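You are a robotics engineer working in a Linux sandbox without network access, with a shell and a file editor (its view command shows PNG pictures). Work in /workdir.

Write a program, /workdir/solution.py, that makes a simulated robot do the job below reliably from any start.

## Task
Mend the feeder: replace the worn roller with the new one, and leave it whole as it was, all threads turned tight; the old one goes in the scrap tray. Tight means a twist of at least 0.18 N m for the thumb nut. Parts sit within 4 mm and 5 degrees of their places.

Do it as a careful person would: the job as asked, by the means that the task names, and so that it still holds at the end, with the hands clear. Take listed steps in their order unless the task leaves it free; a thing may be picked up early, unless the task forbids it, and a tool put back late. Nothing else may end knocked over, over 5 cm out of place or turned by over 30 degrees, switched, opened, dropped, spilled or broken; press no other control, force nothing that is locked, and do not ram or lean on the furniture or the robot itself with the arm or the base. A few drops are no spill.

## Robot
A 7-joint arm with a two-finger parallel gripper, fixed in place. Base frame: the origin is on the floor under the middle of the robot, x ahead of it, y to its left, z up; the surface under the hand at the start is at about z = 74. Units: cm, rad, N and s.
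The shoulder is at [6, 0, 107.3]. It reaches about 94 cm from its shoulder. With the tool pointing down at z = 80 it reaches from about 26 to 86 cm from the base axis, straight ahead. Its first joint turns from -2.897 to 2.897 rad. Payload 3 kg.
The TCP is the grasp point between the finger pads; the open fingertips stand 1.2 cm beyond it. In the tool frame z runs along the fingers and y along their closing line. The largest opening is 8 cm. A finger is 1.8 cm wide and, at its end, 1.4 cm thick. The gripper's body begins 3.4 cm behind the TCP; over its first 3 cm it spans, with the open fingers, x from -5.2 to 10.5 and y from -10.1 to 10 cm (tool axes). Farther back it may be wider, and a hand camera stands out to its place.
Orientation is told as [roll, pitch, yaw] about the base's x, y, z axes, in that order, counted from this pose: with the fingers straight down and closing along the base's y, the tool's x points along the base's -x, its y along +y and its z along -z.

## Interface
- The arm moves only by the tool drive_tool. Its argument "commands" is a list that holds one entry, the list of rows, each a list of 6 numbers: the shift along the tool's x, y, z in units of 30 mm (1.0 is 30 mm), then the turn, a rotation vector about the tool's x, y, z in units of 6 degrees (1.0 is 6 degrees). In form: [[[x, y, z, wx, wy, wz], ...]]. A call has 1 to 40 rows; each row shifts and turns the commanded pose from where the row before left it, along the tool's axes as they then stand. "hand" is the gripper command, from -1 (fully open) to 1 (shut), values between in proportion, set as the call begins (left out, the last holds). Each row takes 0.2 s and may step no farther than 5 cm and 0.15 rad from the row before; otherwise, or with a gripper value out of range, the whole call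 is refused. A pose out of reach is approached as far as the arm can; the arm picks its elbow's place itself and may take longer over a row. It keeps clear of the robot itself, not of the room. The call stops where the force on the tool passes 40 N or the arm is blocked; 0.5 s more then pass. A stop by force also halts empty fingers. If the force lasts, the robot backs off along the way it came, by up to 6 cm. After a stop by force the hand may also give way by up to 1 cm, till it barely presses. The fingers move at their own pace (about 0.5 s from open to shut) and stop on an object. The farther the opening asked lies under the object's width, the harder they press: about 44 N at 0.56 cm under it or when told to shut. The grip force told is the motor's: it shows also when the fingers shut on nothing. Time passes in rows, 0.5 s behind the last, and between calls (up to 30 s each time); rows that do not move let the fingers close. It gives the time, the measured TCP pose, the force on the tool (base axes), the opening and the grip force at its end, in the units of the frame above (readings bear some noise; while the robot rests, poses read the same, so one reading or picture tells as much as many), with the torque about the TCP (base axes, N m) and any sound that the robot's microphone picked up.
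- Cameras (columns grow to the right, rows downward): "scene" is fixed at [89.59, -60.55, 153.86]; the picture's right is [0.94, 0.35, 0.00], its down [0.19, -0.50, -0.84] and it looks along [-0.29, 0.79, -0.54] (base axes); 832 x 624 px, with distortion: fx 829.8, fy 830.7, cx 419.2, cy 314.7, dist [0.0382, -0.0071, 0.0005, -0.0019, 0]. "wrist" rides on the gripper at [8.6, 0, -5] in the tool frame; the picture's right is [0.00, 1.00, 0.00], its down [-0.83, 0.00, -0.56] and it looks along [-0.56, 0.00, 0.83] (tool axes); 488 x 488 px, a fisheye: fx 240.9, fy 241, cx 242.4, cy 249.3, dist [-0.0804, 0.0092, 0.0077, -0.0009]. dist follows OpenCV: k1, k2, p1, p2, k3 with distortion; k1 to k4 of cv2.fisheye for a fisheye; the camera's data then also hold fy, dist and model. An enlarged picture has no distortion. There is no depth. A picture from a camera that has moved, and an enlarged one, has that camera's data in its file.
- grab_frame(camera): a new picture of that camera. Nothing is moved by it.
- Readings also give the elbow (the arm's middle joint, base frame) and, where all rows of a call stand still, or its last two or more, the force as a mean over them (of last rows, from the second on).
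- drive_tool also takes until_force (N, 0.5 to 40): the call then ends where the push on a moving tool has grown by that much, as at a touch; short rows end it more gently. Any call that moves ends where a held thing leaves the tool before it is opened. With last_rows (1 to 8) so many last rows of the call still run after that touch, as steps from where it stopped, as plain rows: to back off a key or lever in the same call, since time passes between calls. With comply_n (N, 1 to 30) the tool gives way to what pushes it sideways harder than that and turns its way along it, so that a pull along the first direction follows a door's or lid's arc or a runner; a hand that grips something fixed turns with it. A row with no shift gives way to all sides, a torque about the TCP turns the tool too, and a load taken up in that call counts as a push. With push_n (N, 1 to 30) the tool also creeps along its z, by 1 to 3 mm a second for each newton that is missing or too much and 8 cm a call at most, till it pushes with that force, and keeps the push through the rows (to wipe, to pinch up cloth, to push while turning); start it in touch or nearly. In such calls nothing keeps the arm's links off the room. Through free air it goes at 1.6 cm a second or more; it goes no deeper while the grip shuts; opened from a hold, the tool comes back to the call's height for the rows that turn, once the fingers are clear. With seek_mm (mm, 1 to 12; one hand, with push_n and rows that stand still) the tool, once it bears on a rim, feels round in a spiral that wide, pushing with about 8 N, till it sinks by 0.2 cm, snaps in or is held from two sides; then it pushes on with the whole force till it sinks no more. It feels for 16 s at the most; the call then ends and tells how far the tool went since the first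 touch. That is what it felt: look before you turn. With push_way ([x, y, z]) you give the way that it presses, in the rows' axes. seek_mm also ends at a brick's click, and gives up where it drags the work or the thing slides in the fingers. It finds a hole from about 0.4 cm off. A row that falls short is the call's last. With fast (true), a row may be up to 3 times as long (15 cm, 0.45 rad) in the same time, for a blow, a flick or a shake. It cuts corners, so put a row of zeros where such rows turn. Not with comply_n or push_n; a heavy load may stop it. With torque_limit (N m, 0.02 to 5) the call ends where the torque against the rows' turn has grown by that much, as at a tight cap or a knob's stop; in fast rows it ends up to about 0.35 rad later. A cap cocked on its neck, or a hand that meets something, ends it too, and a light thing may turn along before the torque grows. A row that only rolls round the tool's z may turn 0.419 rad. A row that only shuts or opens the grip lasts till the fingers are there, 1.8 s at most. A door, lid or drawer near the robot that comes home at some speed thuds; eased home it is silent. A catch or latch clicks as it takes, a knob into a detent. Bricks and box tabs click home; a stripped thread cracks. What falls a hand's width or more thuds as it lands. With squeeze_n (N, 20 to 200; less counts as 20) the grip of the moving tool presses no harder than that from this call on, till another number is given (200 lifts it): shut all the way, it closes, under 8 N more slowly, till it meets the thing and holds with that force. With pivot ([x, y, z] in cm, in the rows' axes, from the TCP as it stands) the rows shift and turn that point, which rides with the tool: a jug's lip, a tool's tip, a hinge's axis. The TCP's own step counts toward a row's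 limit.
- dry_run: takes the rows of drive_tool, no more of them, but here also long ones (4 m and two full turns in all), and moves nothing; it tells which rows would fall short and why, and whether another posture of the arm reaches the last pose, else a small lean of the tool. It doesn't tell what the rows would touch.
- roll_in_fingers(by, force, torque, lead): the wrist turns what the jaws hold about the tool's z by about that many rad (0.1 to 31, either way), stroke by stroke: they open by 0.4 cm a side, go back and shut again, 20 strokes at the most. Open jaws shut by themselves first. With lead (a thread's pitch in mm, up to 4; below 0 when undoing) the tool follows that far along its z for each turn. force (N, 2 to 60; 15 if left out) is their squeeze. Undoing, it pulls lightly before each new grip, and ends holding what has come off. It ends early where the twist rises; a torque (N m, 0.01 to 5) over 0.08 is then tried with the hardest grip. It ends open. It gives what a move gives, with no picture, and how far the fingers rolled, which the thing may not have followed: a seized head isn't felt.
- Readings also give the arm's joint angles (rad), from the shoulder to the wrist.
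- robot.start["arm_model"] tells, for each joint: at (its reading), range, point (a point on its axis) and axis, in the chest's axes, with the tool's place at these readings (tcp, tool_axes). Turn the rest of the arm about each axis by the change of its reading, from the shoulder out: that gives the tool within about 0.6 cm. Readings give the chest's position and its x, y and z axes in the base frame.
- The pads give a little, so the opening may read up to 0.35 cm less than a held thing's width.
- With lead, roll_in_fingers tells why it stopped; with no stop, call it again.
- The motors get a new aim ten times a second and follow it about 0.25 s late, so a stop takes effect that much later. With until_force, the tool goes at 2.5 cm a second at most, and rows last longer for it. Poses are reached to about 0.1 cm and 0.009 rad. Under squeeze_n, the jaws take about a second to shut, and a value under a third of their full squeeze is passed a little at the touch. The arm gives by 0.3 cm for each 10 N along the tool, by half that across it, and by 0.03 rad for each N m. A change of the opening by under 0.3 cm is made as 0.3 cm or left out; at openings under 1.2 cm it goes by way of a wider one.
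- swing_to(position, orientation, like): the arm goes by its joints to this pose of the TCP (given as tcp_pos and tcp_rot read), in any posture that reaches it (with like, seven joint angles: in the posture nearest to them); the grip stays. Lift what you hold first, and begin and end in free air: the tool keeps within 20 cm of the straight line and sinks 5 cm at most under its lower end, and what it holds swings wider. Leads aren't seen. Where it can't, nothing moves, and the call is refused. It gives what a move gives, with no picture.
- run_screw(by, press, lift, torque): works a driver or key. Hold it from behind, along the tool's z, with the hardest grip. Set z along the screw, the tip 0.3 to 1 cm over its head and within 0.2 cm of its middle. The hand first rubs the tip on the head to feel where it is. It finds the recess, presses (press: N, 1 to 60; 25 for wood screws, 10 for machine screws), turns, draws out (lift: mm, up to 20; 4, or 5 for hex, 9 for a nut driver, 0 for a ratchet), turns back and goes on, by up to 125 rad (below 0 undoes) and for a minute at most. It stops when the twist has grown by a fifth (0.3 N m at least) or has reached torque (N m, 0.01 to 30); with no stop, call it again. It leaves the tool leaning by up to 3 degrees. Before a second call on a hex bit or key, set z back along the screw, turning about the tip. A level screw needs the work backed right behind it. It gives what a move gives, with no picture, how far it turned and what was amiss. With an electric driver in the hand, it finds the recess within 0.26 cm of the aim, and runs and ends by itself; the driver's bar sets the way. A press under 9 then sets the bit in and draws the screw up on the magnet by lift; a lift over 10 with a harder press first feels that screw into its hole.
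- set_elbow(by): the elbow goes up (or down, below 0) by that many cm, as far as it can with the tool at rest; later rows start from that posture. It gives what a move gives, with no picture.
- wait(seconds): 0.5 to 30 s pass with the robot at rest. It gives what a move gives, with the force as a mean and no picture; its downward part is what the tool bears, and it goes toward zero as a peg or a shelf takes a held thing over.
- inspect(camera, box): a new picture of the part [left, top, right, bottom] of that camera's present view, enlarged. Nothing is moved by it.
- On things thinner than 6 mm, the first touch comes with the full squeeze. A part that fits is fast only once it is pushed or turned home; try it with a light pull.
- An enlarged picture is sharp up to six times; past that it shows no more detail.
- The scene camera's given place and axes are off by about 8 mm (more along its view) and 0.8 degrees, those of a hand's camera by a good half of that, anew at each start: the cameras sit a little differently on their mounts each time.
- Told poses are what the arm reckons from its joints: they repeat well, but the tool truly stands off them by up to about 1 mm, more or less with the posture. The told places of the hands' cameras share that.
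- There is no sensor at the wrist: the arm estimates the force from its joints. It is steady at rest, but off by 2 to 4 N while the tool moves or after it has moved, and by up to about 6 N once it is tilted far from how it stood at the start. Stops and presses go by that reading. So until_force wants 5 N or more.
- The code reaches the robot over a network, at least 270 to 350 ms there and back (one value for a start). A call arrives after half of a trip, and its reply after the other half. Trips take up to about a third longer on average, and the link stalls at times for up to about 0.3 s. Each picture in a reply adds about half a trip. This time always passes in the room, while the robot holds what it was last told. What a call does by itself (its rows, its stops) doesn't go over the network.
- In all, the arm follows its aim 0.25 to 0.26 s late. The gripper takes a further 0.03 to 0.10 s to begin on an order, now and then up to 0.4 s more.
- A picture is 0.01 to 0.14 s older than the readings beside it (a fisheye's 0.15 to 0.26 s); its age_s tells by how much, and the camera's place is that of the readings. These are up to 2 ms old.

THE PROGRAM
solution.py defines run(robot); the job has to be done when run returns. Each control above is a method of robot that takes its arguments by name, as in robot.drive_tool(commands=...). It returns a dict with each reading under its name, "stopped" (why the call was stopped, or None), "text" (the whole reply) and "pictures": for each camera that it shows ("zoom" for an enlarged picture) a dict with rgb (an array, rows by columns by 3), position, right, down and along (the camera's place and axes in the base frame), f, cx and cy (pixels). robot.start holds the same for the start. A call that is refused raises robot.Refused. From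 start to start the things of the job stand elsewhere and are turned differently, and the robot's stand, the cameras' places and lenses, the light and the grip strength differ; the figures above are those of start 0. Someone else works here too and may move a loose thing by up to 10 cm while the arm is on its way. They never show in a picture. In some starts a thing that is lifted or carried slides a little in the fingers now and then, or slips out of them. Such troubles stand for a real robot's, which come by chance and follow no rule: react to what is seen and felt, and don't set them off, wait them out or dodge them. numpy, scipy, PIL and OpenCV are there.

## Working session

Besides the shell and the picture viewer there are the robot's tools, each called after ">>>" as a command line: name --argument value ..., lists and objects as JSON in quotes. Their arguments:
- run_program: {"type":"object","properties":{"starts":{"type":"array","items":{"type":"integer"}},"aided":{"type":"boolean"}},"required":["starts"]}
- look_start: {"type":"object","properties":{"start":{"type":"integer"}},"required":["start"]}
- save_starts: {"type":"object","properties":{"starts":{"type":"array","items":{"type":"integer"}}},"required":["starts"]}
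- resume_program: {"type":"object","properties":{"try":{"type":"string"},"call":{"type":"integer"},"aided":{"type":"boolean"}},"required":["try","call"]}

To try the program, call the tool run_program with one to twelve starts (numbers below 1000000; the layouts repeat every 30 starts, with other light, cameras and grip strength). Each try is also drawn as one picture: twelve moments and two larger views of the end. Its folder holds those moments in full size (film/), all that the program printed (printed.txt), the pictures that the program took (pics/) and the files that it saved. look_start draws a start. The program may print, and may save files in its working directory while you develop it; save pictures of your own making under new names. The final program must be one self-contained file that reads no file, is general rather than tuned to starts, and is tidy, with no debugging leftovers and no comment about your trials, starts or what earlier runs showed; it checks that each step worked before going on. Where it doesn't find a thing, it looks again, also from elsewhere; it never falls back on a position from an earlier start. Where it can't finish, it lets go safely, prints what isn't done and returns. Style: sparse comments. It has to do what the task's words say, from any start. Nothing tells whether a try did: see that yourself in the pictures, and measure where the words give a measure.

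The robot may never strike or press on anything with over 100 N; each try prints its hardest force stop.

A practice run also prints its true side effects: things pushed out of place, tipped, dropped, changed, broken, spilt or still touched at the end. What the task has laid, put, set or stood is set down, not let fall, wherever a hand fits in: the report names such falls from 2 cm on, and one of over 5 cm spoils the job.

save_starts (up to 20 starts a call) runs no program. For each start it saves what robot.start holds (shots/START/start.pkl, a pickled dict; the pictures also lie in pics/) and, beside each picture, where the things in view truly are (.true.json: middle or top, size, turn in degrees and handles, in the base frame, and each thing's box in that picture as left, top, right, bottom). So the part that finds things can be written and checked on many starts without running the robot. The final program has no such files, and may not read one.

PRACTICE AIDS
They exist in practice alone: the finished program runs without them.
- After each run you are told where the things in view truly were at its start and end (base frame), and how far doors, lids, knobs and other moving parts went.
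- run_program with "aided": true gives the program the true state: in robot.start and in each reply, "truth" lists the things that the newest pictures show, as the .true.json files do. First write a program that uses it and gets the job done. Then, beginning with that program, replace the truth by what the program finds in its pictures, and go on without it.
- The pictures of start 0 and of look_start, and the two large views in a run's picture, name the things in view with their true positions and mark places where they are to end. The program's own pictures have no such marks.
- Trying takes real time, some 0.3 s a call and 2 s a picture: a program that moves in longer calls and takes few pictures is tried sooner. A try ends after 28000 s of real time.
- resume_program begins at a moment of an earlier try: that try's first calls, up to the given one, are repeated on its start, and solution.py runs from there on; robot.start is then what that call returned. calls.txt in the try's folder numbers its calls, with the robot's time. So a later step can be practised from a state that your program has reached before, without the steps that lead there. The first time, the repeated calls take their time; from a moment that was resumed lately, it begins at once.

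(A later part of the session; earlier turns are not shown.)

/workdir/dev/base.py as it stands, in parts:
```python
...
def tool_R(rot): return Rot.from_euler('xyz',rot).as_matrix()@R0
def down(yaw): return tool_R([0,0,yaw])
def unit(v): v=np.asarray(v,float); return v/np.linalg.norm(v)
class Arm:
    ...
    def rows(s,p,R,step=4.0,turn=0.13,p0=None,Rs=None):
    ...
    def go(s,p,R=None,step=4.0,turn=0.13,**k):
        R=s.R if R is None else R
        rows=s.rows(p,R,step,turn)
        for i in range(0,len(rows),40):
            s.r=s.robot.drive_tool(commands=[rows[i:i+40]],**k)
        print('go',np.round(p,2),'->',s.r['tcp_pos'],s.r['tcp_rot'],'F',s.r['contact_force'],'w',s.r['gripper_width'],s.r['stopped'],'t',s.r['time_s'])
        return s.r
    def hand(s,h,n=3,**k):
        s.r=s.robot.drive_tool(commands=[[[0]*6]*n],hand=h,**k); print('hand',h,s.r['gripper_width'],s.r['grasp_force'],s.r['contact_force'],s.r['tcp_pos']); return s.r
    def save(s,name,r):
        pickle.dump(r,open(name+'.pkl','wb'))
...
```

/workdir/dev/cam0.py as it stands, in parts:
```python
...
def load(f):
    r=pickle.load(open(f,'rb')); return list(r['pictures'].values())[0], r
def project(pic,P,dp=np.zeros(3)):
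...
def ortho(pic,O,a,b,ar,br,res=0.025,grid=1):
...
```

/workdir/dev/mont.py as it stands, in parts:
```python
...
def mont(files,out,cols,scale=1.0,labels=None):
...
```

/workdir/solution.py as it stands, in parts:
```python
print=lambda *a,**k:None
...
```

>>> run_program --starts '[1,2,3,9,10,11,14,16,21,23,25,28]' --aided true

```text
start 1: the program ran to its end; ended at 26 s after 18 calls; force stops 0; side effects: none; picture: runs/009_start1/film.png
truly, at the start (base frame, cm): new roller middle [46.0, 39.7, 76.0], turned -25.0 degrees; pressure bar middle [57.6, 57.6, 82.5], turned -45.0 degrees; thumb nut middle [63.9, 51.4, 83.2], turned -45.0 degrees; worn roller middle [58.0, 57.3, 78.5], turned -45.0 degrees; scrap tray top [73.9, 36.6, 74.4], turned -77.0 degrees; scrap tray middle [73.9, 36.6, 75.7], turned -77.0 degrees
truly, at the end (base frame, cm): new roller middle [46.0, 39.7, 76.0], turned -25.0 degrees; pressure bar middle [57.6, 57.6, 82.5], turned -45.0 degrees; thumb nut middle [63.9, 51.4, 83.2], turned -45.0 degrees; worn roller middle [58.0, 57.3, 78.5], turned -45.0 degrees; scrap tray top [73.9, 36.6, 74.4], turned -77.0 degrees; leaflet middle [77.4, 73.8, 87.3], turned -42.0 degrees; roller cradle middle [38.9, 65.8, 75.8], turned -28.0 degrees; scrap tray middle [73.9, 36.6, 75.7], turned -77.0 degrees

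start 2: the program ran to its end; ended at 25 s after 18 calls; force stops 0; side effects: none; picture: runs/009_start2/film.png
truly, at the start (base frame, cm): new roller middle [38.4, 47.4, 76.0], turned -26.0 degrees; pressure bar middle [57.6, 50.6, 82.5], turned -45.0 degrees; thumb nut middle [63.9, 44.3, 83.2], turned -45.0 degrees; worn roller middle [58.0, 50.2, 78.5], turned -45.0 degrees; scrap tray top [75.5, 38.1, 74.4], turned -29.0 degrees
truly, at the end (base frame, cm): new roller middle [38.4, 47.4, 76.0], turned -26.0 degrees; pressure bar middle [57.6, 50.6, 82.5], turned -45.0 degrees; thumb nut middle [63.9, 44.3, 83.2], turned -45.0 degrees; worn roller middle [58.0, 50.2, 78.5], turned -45.0 degrees; scrap tray top [75.5, 38.1, 74.4], turned -29.0 degrees; leaflet middle [82.5, 60.3, 87.3], turned -43.0 degrees; scrap tray middle [75.5, 38.1, 75.7], turned -29.0 degrees; roller cradle middle [43.9, 70.4, 75.8], turned -54.0 degrees

start 3: the program ran to its end; ended at 26 s after 18 calls; force stops 0; side effects: none; picture: runs/009_start3/film.png
truly, at the start (base frame, cm): new roller middle [76.4, 4.0, 76.0], turned 178.0 degrees; pressure bar middle [71.5, -10.0, 82.5], turned -90.0 degrees; thumb nut middle [71.5, -18.8, 83.2], turned -90.0 degrees; worn roller middle [71.5, -10.5, 78.5], turned -90.0 degrees; scrap tray top [74.0, -40.6, 74.4], turned -59.0 degrees
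truly, at the end (base frame, cm): new roller middle [76.4, 4.0, 76.0], turned 178.0 degrees; pressure bar middle [71.5, -10.0, 82.5], turned -90.0 degrees; thumb nut middle [71.5, -18.8, 83.2], turned -90.0 degrees; worn roller middle [71.5, -10.5, 78.5], turned -90.0 degrees; scrap tray top [74.0, -40.6, 74.4], turned -59.0 degrees; leaflet middle [97.9, -9.4, 87.3], turned -90.0 degrees; roller cradle middle [74.5, 18.6, 75.8], turned -110.0 degrees; scrap tray middle [74.0, -40.6, 75.7], turned -59.0 degrees

start 9: the program ran to its end; ended at 24 s after 18 calls; force stops 0; side effects: none; picture: runs/009_start9/film.png
truly, at the start (base frame, cm): new roller middle [70.7, 24.4, 76.0], turned 13.0 degrees; pressure bar middle [71.5, 5.0, 82.5], turned -90.0 degrees; thumb nut middle [71.5, -3.8, 83.2], turned -90.0 degrees; worn roller middle [71.5, 4.5, 78.5], turned -90.0 degrees; scrap tray top [67.8, -23.0, 74.4], turned -86.0 degrees; scrap tray middle [67.8, -23.0, 75.7], turned -86.0 degrees
truly, at the end (base frame, cm): new roller middle [70.7, 24.4, 76.0], turned 13.0 degrees; pressure bar middle [71.5, 5.0, 82.5], turned -90.0 degrees; thumb nut middle [71.5, -3.8, 83.2], turned -90.0 degrees; worn roller middle [71.5, 4.5, 78.5], turned -90.0 degrees; scrap tray top [67.8, -23.0, 74.4], turned -86.0 degrees; leaflet middle [94.3, -4.8, 87.3], turned -94.0 degrees; roller cradle middle [78.7, 30.3, 75.8], turned -56.0 degrees; scrap tray middle [67.8, -23.0, 75.7], turned -86.0 degrees

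start 10: the program ran to its end; ended at 25 s after 18 calls; force stops 0; side effects: none; picture: runs/009_start10/film.png
truly, at the start (base frame, cm): new roller middle [88.0, 24.8, 76.0], turned -85.0 degrees; pressure bar middle [71.5, -5.0, 82.5], turned -90.0 degrees; thumb nut middle [71.5, -13.8, 83.2], turned -90.0 degrees; worn roller middle [71.5, -5.5, 78.5], turned -90.0 degrees; scrap tray top [76.0, -31.8, 74.4], turned -78.0 degrees
truly, at the end (base frame, cm): new roller middle [88.0, 24.8, 76.0], turned -85.0 degrees; pressure bar middle [71.5, -5.0, 82.5], turned -90.0 degrees; thumb nut middle [71.5, -13.8, 83.2], turned -90.0 degrees; worn roller middle [71.5, -5.5, 78.5], turned -90.0 degrees; scrap tray top [76.0, -31.8, 74.4], turned -78.0 degrees; leaflet middle [97.3, -5.8, 87.3], turned -88.0 degrees; roller cradle middle [62.9, 11.4, 75.8], turned -100.0 degrees; scrap tray middle [76.0, -31.8, 75.7], turned -78.0 degrees

start 11: the program ran to its end; ended at 26 s after 18 calls; force stops 0; side effects: none; picture: runs/009_start11/film.png
truly, at the start (base frame, cm): new roller middle [8.7, 55.4, 76.0], turned 137.0 degrees; pressure bar middle [10.0, 71.5, 82.5], turned 0.0 degrees; thumb nut middle [18.8, 71.5, 83.2], turned 0.0 degrees; worn roller middle [10.5, 71.5, 78.5], turned 0.0 degrees; scrap tray top [35.7, 63.8, 74.4], turned -9.0 degrees; scrap tray middle [35.7, 63.8, 75.7], turned -9.0 degrees
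truly, at the end (base frame, cm): new roller middle [8.7, 55.4, 76.0], turned 137.0 degrees; pressure bar middle [10.0, 71.5, 82.5], turned 0.0 degrees; thumb nut middle [18.8, 71.5, 83.2], turned 0.0 degrees; worn roller middle [10.5, 71.5, 78.5], turned 0.0 degrees; scrap tray top [35.7, 63.8, 74.4], turned -9.0 degrees; leaflet middle [14.0, 93.5, 87.3], turned 4.0 degrees; roller cradle middle [-8.9, 63.2, 75.8], turned -24.0 degrees; scrap tray middle [35.7, 63.8, 75.7], turned -9.0 degrees

start 14: the program ran to its end; ended at 25 s after 18 calls; force stops 0; side effects: none; picture: runs/009_start14/film.png
truly, at the start (base frame, cm): new roller middle [80.3, 8.9, 76.0], turned 27.0 degrees; pressure bar middle [71.5, -5.0, 82.5], turned -90.0 degrees; thumb nut middle [71.5, -13.8, 83.2], turned -90.0 degrees; worn roller middle [71.5, -5.5, 78.5], turned -90.0 degrees; scrap tray top [60.9, -24.2, 74.4], turned -61.0 degrees; roller cradle middle [69.2, 20.4, 75.8], turned -106.0 degrees
truly, at the end (base frame, cm): new roller middle [80.3, 8.9, 76.0], turned 27.0 degrees; pressure bar middle [71.5, -5.0, 82.5], turned -90.0 degrees; thumb nut middle [71.5, -13.8, 83.2], turned -90.0 degrees; worn roller middle [71.5, -5.5, 78.5], turned -90.0 degrees; scrap tray top [60.9, -24.2, 74.4], turned -61.0 degrees; leaflet middle [98.1, -2.3, 87.3], turned -91.0 degrees; scrap tray middle [60.9, -24.2, 75.7], turned -61.0 degrees; roller cradle middle [69.2, 20.4, 75.8], turned -106.0 degrees

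start 16: the program ran to its end; ended at 28 s after 18 calls; force stops 0; side effects: none; picture: runs/009_start16/film.png
truly, at the start (base frame, cm): new roller middle [81.8, 29.5, 76.0], turned -107.0 degrees; pressure bar middle [71.5, 0.0, 82.5], turned -90.0 degrees; thumb nut middle [71.5, -8.8, 83.2], turned -90.0 degrees; worn roller middle [71.5, -0.5, 78.5], turned -90.0 degrees; scrap tray top [65.5, -24.0, 74.4], turned -88.0 degrees
truly, at the end (base frame, cm): new roller middle [81.8, 29.5, 76.0], turned -107.0 degrees; pressure bar middle [71.5, 0.0, 82.5], turned -90.0 degrees; thumb nut middle [71.5, -8.8, 83.2], turned -90.0 degrees; worn roller middle [71.5, -0.5, 78.5], turned -90.0 degrees; scrap tray top [65.5, -24.0, 74.4], turned -88.0 degrees; leaflet middle [94.9, -9.8, 87.3], turned -98.0 degrees; scrap tray middle [65.5, -24.0, 75.7], turned -88.0 degrees; roller cradle middle [60.8, 23.3, 75.8], turned -85.0 degrees

start 21: the program ran to its end; ended at 26 s after 18 calls; force stops 0; side effects: none; picture: runs/009_start21/film.png
truly, at the start (base frame, cm): new roller middle [56.2, 60.2, 76.0], turned 49.0 degrees; pressure bar middle [61.2, 47.0, 82.5], turned -45.0 degrees; thumb nut middle [67.4, 40.8, 83.2], turned -45.0 degrees; worn roller middle [61.5, 46.7, 78.5], turned -45.0 degrees; scrap tray top [79.5, 29.6, 74.4], turned -45.0 degrees
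truly, at the end (base frame, cm): new roller middle [56.2, 60.2, 76.0], turned 49.0 degrees; pressure bar middle [61.2, 47.0, 82.5], turned -45.0 degrees; thumb nut middle [67.4, 40.8, 83.2], turned -45.0 degrees; worn roller middle [61.5, 46.7, 78.5], turned -45.0 degrees; scrap tray top [79.5, 29.6, 74.4], turned -45.0 degrees; leaflet middle [83.3, 54.7, 87.3], turned -48.0 degrees; scrap tray middle [79.5, 29.6, 75.7], turned -45.0 degrees; roller cradle middle [44.1, 66.4, 75.8], turned -54.0 degrees

start 23: the program ran to its end; ended at 25 s after 18 calls; force stops 0; side effects: none; picture: runs/009_start23/film.png
truly, at the start (base frame, cm): new roller middle [73.8, 24.3, 76.0], turned -15.0 degrees; pressure bar middle [71.5, 10.0, 82.5], turned -90.0 degrees; thumb nut middle [71.5, 1.2, 83.2], turned -90.0 degrees; worn roller middle [71.5, 9.5, 78.5], turned -90.0 degrees; scrap tray top [67.2, -17.5, 74.4], turned -74.0 degrees
truly, at the end (base frame, cm): new roller middle [73.8, 24.3, 76.0], turned -15.0 degrees; pressure bar middle [71.5, 10.0, 82.5], turned -90.0 degrees; thumb nut middle [71.5, 1.2, 83.2], turned -90.0 degrees; worn roller middle [71.5, 9.5, 78.5], turned -90.0 degrees; scrap tray top [67.2, -17.5, 74.4], turned -74.0 degrees; leaflet middle [96.5, 14.3, 87.3], turned -88.0 degrees; scrap tray middle [67.2, -17.5, 75.7], turned -74.0 degrees; roller cradle middle [65.6, 36.8, 75.8], turned -92.0 degrees

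start 25: the program ran to its end; ended at 25 s after 18 calls; force stops 0; side effects: none; picture: runs/009_start25/film.png
truly, at the start (base frame, cm): new roller middle [64.7, 31.8, 76.5], turned 18.0 degrees; pressure bar middle [71.5, 10.0, 82.5], turned -90.0 degrees; thumb nut middle [71.5, 1.2, 83.2], turned -90.0 degrees; worn roller middle [71.5, 9.5, 78.5], turned -90.0 degrees; scrap tray top [64.2, -10.2, 74.4], turned -117.0 degrees; scrap tray middle [64.2, -10.2, 75.7], turned -117.0 degrees
truly, at the end (base frame, cm): new roller middle [64.7, 31.8, 76.5], turned 18.0 degrees; pressure bar middle [71.5, 10.0, 82.5], turned -90.0 degrees; thumb nut middle [71.5, 1.2, 83.2], turned -90.0 degrees; worn roller middle [71.5, 9.5, 78.5], turned -90.0 degrees; scrap tray top [64.2, -10.2, 74.4], turned -117.0 degrees; leaflet middle [93.9, 2.1, 87.3], turned -98.0 degrees; scrap tray middle [64.2, -10.2, 75.7], turned -117.0 degrees; roller cradle middle [69.6, 31.1, 75.8], turned -96.0 degrees

start 28: the program ran to its end; ended at 25 s after 18 calls; force stops 0; side effects: none; picture: runs/009_start28/film.png
truly, at the start (base frame, cm): new roller middle [88.3, 29.5, 76.0], turned -57.0 degrees; pressure bar middle [76.5, 0.0, 82.5], turned -90.0 degrees; thumb nut middle [76.5, -8.8, 83.2], turned -90.0 degrees; worn roller middle [76.5, -0.5, 78.5], turned -90.0 degrees; scrap tray top [71.1, -25.0, 74.4], turned -119.0 degrees; roller cradle middle [73.8, 22.9, 75.8], turned -126.0 degrees
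truly, at the end (base frame, cm): new roller middle [88.3, 29.5, 76.0], turned -57.0 degrees; pressure bar middle [76.5, 0.0, 82.5], turned -90.0 degrees; thumb nut middle [76.5, -8.8, 83.2], turned -90.0 degrees; worn roller middle [76.5, -0.5, 78.5], turned -90.0 degrees; scrap tray top [71.1, -25.0, 74.4], turned -119.0 degrees; leaflet middle [99.1, -2.3, 87.3], turned -90.0 degrees; roller cradle middle [73.8, 22.9, 75.8], turned -126.0 degrees; scrap tray middle [71.1, -25.0, 75.7], turned -119.0 degrees
```

```bash
cd /workdir; cat > dev/e6.py <<'E'
def run(robot):
    a=Arm(robot)
    sc=robot.start['pictures']['scene']
    p=np.array([52.,-5,92])
    d=unit(p-sc['position']); h=unit(np.cross(d,[0,0,1])); dn=np.cross(d,h)
    if dn[2]>0: dn=-dn
    def snap(name):
        q=a.p-a.R[:,2]*8-sc['position']; A=np.array([sc['right'],sc['down'],sc['along']]); q=A@q
        x,y=sc['f']*q[0]/q[2]+sc['cx'],sc['f']*q[1]/q[2]+sc['cy']; s=sc['f']*17/q[2]
        r=robot.inspect(camera='scene',box=[int(max(0,x-s)),int(max(0,y-s*.75)),int(min(832,x+s)),int(min(624,y+s*.75))]); a.save(name,r)
    for name,y in (('side',d),('front',h)):
        best=None
        for sg in (1,-1):
            R=np.stack([np.cross(sg*y,dn),sg*y,dn],1)
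            ang=Rot.from_matrix(down(0.6).T@R).magnitude()
            if best is None or ang<best[0]: best=(ang,R)
        a.go(p,best[1],hand=-1); a.hand(-1); snap(name)
        if name=='front':
            a.hand(0,5); snap('front4')
    print(robot.dry_run(commands=[a.rows([88,29,77],down(1.5),100,3)])['text'])
    print(robot.dry_run(commands=[a.rows([70,29,77],down(1.5),100,3)]))
E
cat dev/base.py dev/e6.py > solution.py
```

```text
(no output)
```

>>> run_program --starts '[3]'

```text
start 3: the program ran to its end; ended at 13 s after 10 calls; force stops 0; side effects: none; picture: runs/010_start3/film.png
truly, at the start (base frame, cm): new roller middle [76.4, 4.0, 76.0], turned 178.0 degrees; pressure bar middle [71.5, -10.0, 82.5], turned -90.0 degrees; thumb nut middle [71.5, -18.8, 83.2], turned -90.0 degrees; worn roller middle [71.5, -10.5, 78.5], turned -90.0 degrees; scrap tray top [74.0, -40.6, 74.4], turned -59.0 degrees
truly, at the end (base frame, cm): new roller middle [76.4, 4.0, 76.0], turned 178.0 degrees; pressure bar middle [71.5, -10.0, 82.5], turned -90.0 degrees; thumb nut middle [71.5, -18.8, 83.2], turned -90.0 degrees; worn roller middle [71.5, -10.5, 78.5], turned -90.0 degrees; scrap tray top [74.0, -40.6, 74.4], turned -59.0 degrees; roller cradle middle [74.5, 18.6, 75.8], turned -110.0 degrees
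go [52. -5. 92.] -> [52.07, -5.01, 91.94] [-0.645, 0.003, -0.494] F [-0.7, 0.3, 0.4] w 7.99 None t 2.1
hand -1 7.99 0.0 [-0.7, 0.0, 0.4] [52.06, -4.98, 91.96]
go [52. -5. 92.] -> [51.97, -5.01, 92.0] [0.002, 0.651, 1.082] F [-0.3, -0.8, -0.6] w 7.99 None t 7.6
hand -1 7.99 0.0 [-0.3, -0.8, -0.7] [51.97, -5.01, 92.0]
hand 0 4.0 0.0 [-0.3, -0.9, -0.6] [51.97, -5.01, 92.0]
would fall short: row 1 (row 1: the arm is stretched; short by 9.0 cm and 0.14 rad; no clear posture reaches the last pose from here)
{'stopped': None, 'text': 'every row is in reach', 'every row is in reach': '', 'pictures': {}}
```

```bash
cd /workdir; python3 - <<'E'
import sys,glob; sys.path.insert(0,'dev')
from cam0 import *; from mont import mont
from base import tool_R
d=sorted(glob.glob('runs/*_start3'))[-1]
ims=[]
for n,ax in (('side',0),('front',1),('front4',1)):
    p,r=load(f'{d}/{n}.pkl'); R=tool_R(r['tcp_rot'])
    ims.append(ortho(p,np.array(r['tcp_pos']),R[:,ax],-R[:,2],(-13,14),(-3,20),0.04))
mont(ims,'dev/m.png',3)
p,r=load('runs/009_start3/o1.pkl'); print([t for t in r['truth'] if t['name']=='leaflet'])
E
```

```text
Traceback (most recent call last):
  File "<stdin>", line 7, in <module>
KeyError: 'tcp_rot'
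```

View /workdir/dev/m.png

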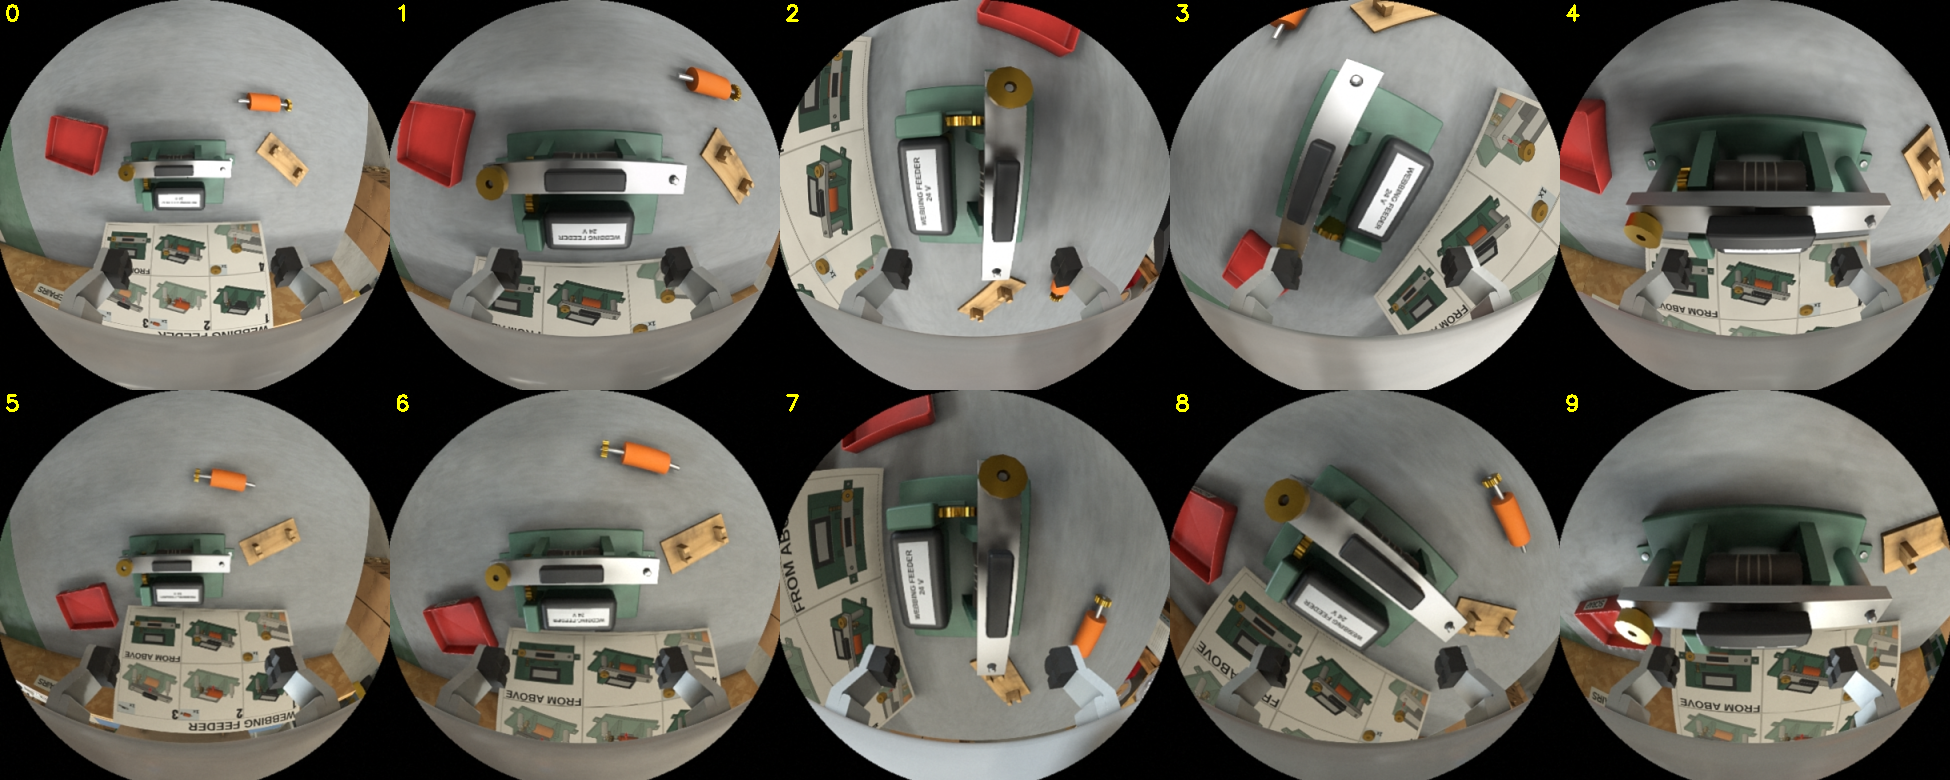

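```bash
cd /workdir; python3 - <<'E'
import sys,glob; sys.path.insert(0,'dev')
from cam0 import *; from mont import mont
from base import tool_R
d='runs/010_start3'
ims=[]
for n,ax,rot in (('side',0,[-0.645, 0.003, -0.494]),('front',1,[0.002, 0.651, 1.082]),('front4',1,[0.002, 0.651, 1.082])):
    p,r=load(f'{d}/{n}.pkl'); R=tool_R(rot)
    ims.append(ortho(p,np.array([52,-5,92.]),R[:,ax],-R[:,2],(-13,14),(-3,20),0.04))
mont(ims,'dev/m.png',3)
p,r=load('runs/009_start3/o1.pkl'); print(r.keys(),r['text']); print([t for t in r['truth'] if t['name']=='leaflet'])
E
```

```text
dict_keys(['stopped', 'text', 'taken', 'truth', 'pictures']) taken
[{'name': 'leaflet', 'centre': [97.9, -9.4, 87.3], 'size': [42.0, 19.3, 26.5], 'yaw': -90.0, 'tilt': 0, 'foot_top_z': [74.0, 100.5]}]
```

View /workdir/dev/m.png

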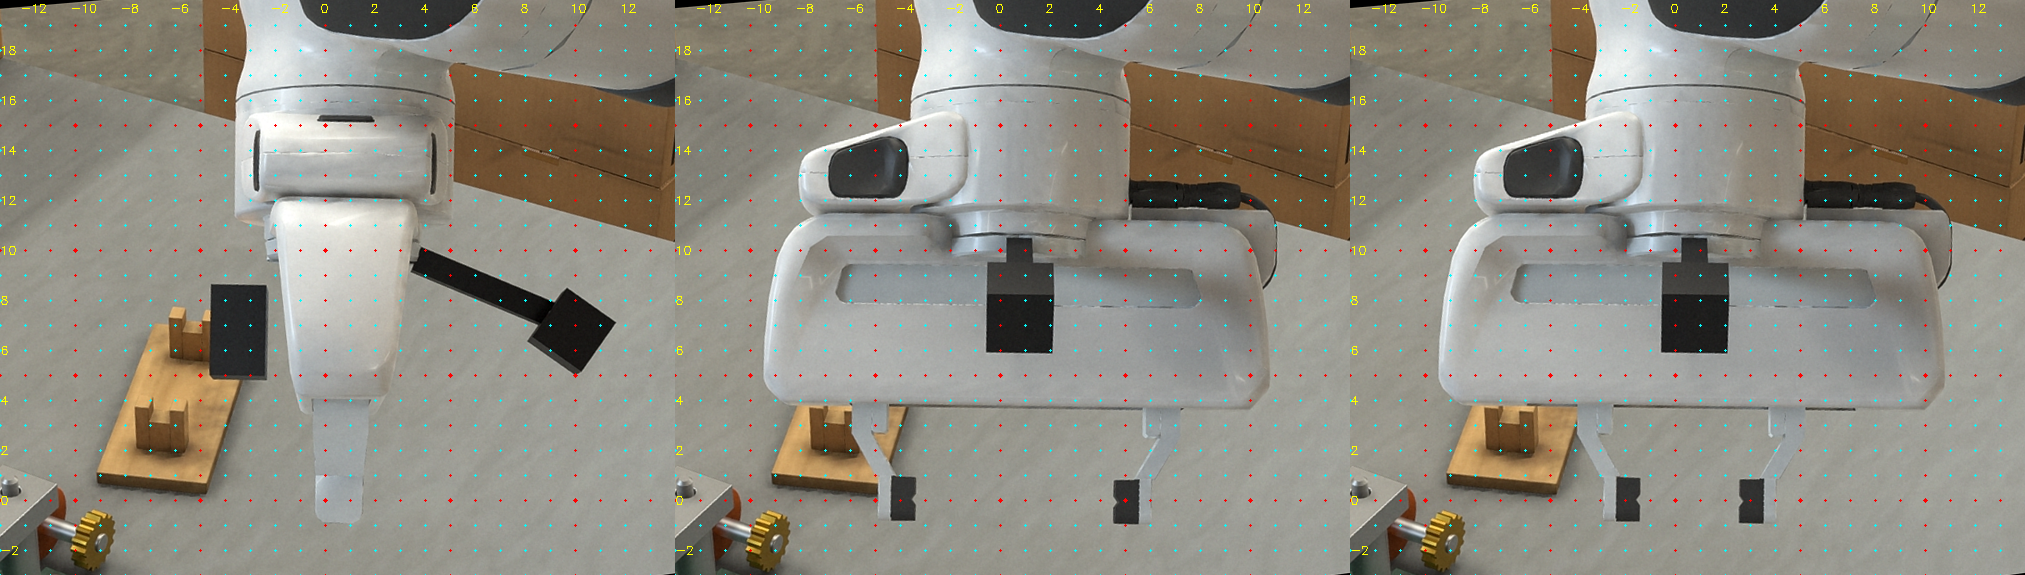

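```bash
cd /workdir; cat > dev/col.py <<'E'
import sys,glob,json; sys.path.insert(0,'dev')
from cam0 import *
def fr(t):
    y=np.radians(t['yaw']); c=np.array(t.get('centre',t.get('top')),float); c[2]=74
    return lambda a,b,h: c+a*np.array([np.cos(y),np.sin(y),0])+b*np.array([-np.sin(y),np.cos(y),0])+np.array([0,0,h])
def white(pic):
    im=cv2.blur(pic['rgb'].astype(np.float32),(5,5)); 
    px=im[:300:3,::3].reshape(-1,3) if pic.get('model')=='fisheye' else im[200::4,::4].reshape(-1,3)
    mx=px.max(1); ok=(mx>50)&(mx<235)&(px.min(1)>0.72*mx)
    return np.median(px[ok],0)
S={}
for d in sorted(glob.glob('runs/00[89]_*')):
    T={t['name']:t for t in load(d+'/o1.pkl')[1]['truth'] if 'centre' in t}
    F=fr(T['pressure bar'])
    pts={'plate':[F(a,-3.2,1.1) for a in (-8.5,-6.5,0,7,8.5)]+[F(-8,7,1.1),F(6,7,7)],'label':[F(-3.5,5.9,6),F(3,5.9,6)],'handle':[F(a,0,10.1) for a in (-2,0,2)],'nut':[F(8.8+1.0*np.cos(a),1.0*np.sin(a),10.1) for a in (0,2,4)],'bar':[F(-6,0,8.3),F(5.5,0,8.3)],'table':[F(a,-12,0) for a in (0,8)]}
    if 'new roller' in T: G=fr(T['new roller']); pts['orange']=[G(a,0,2) for a in (-2,0,1)]
    if 'scrap tray' in T: G=fr(T['scrap tray']); pts['red']=[G(a,b,2) for a in (-5,0,5) for b in (-2,2)]
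    if 'roller cradle' in T: G=fr(T['roller cradle']); pts['wood']=[G(0,0,1),G(0,1.5,1),G(6.5,0,1),G(-6.5,0,1)]
    if 'leaflet' in T: G=fr(T['leaflet']); pts['board']=[G(a,-9.2,0.9) for a in (-12,-3,3,12)]
    for v in ('o1','c1','c2','c3','c4','c5'):
        try: pic,_=load(f'{d}/{v}.pkl')
        except: continue
        w=white(pic); im=cv2.blur(pic['rgb'].astype(np.float32),(3,3))
        S.setdefault('w',[]).append(w)
        for k,P in pts.items():
            for x,y in project(pic,np.array(P)):
                if np.hypot(x-243,y-243)<230 and y<300: S.setdefault(k,[]).append(im[int(y+.5),int(x+.5)]/w)
w=np.array(S.pop('w')); print('white',np.percentile(w,[0,50,100],axis=0).round())
for k,c in S.items():
    c=np.array(c,np.float32); h=cv2.cvtColor(c[None],cv2.COLOR_RGB2HSV)[0]
    if k=='red': h[:,0]=(h[:,0]+180)%360-180
    q=[2,10,50,90,98]
    print(k,len(c),'H',np.percentile(h[:,0],q).round(),'S',np.percentile(h[:,1],q).round(2),'V',np.percentile(h[:,2],q).round(2))
E
python3 dev/col.py
```

```text
white [[ 86.  95.  90.]
 [128. 132. 127.]
 [158. 173. 176.]]
plate 559 H [ 13.  41. 148. 177. 331.] S [0.01 0.03 0.2  0.26 0.75] V [0.41 0.52 0.79 1.03 1.82]
label 152 H [  7.  21. 265. 337. 353.] S [0.01 0.01 0.02 0.04 0.07] V [0.29 0.49 1.2  1.78 1.94]
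handle 204 H [  5.  13. 211. 336. 352.] S [0.   0.01 0.02 0.05 0.08] V [0.36 0.47 0.57 0.73 0.83]
nut 213 H [32. 39. 40. 43. 83.] S [0.06 0.31 0.7  0.83 0.88] V [0.43 0.59 0.81 1.27 1.7 ]
bar 162 H [  3.  12.  31. 336. 354.] S [0.01 0.01 0.03 0.08 0.17] V [0.65 0.89 1.38 1.93 2.17]
table 164 H [  6. 160. 228. 325. 343.] S [0.   0.   0.01 0.03 0.04] V [0.74 0.87 1.02 1.13 1.2 ]
orange 182 H [21. 22. 23. 24. 30.] S [0.04 0.74 0.8  0.84 0.85] V [0.8  1.29 1.58 1.84 1.97]
wood 204 H [28. 31. 32. 34. 35.] S [0.15 0.4  0.45 0.49 0.58] V [0.91 1.09 1.46 1.69 1.84]
board 256 H [ 19.  26.  35. 111. 280.] S [0.01 0.06 0.1  0.14 0.27] V [0.32 0.68 1.19 1.46 1.68]
red 84 H [-1.  0.  1.  2. 15.] S [0.52 0.59 0.69 0.75 0.77] V [0.94 1.04 1.18 1.4  1.5 ]
```

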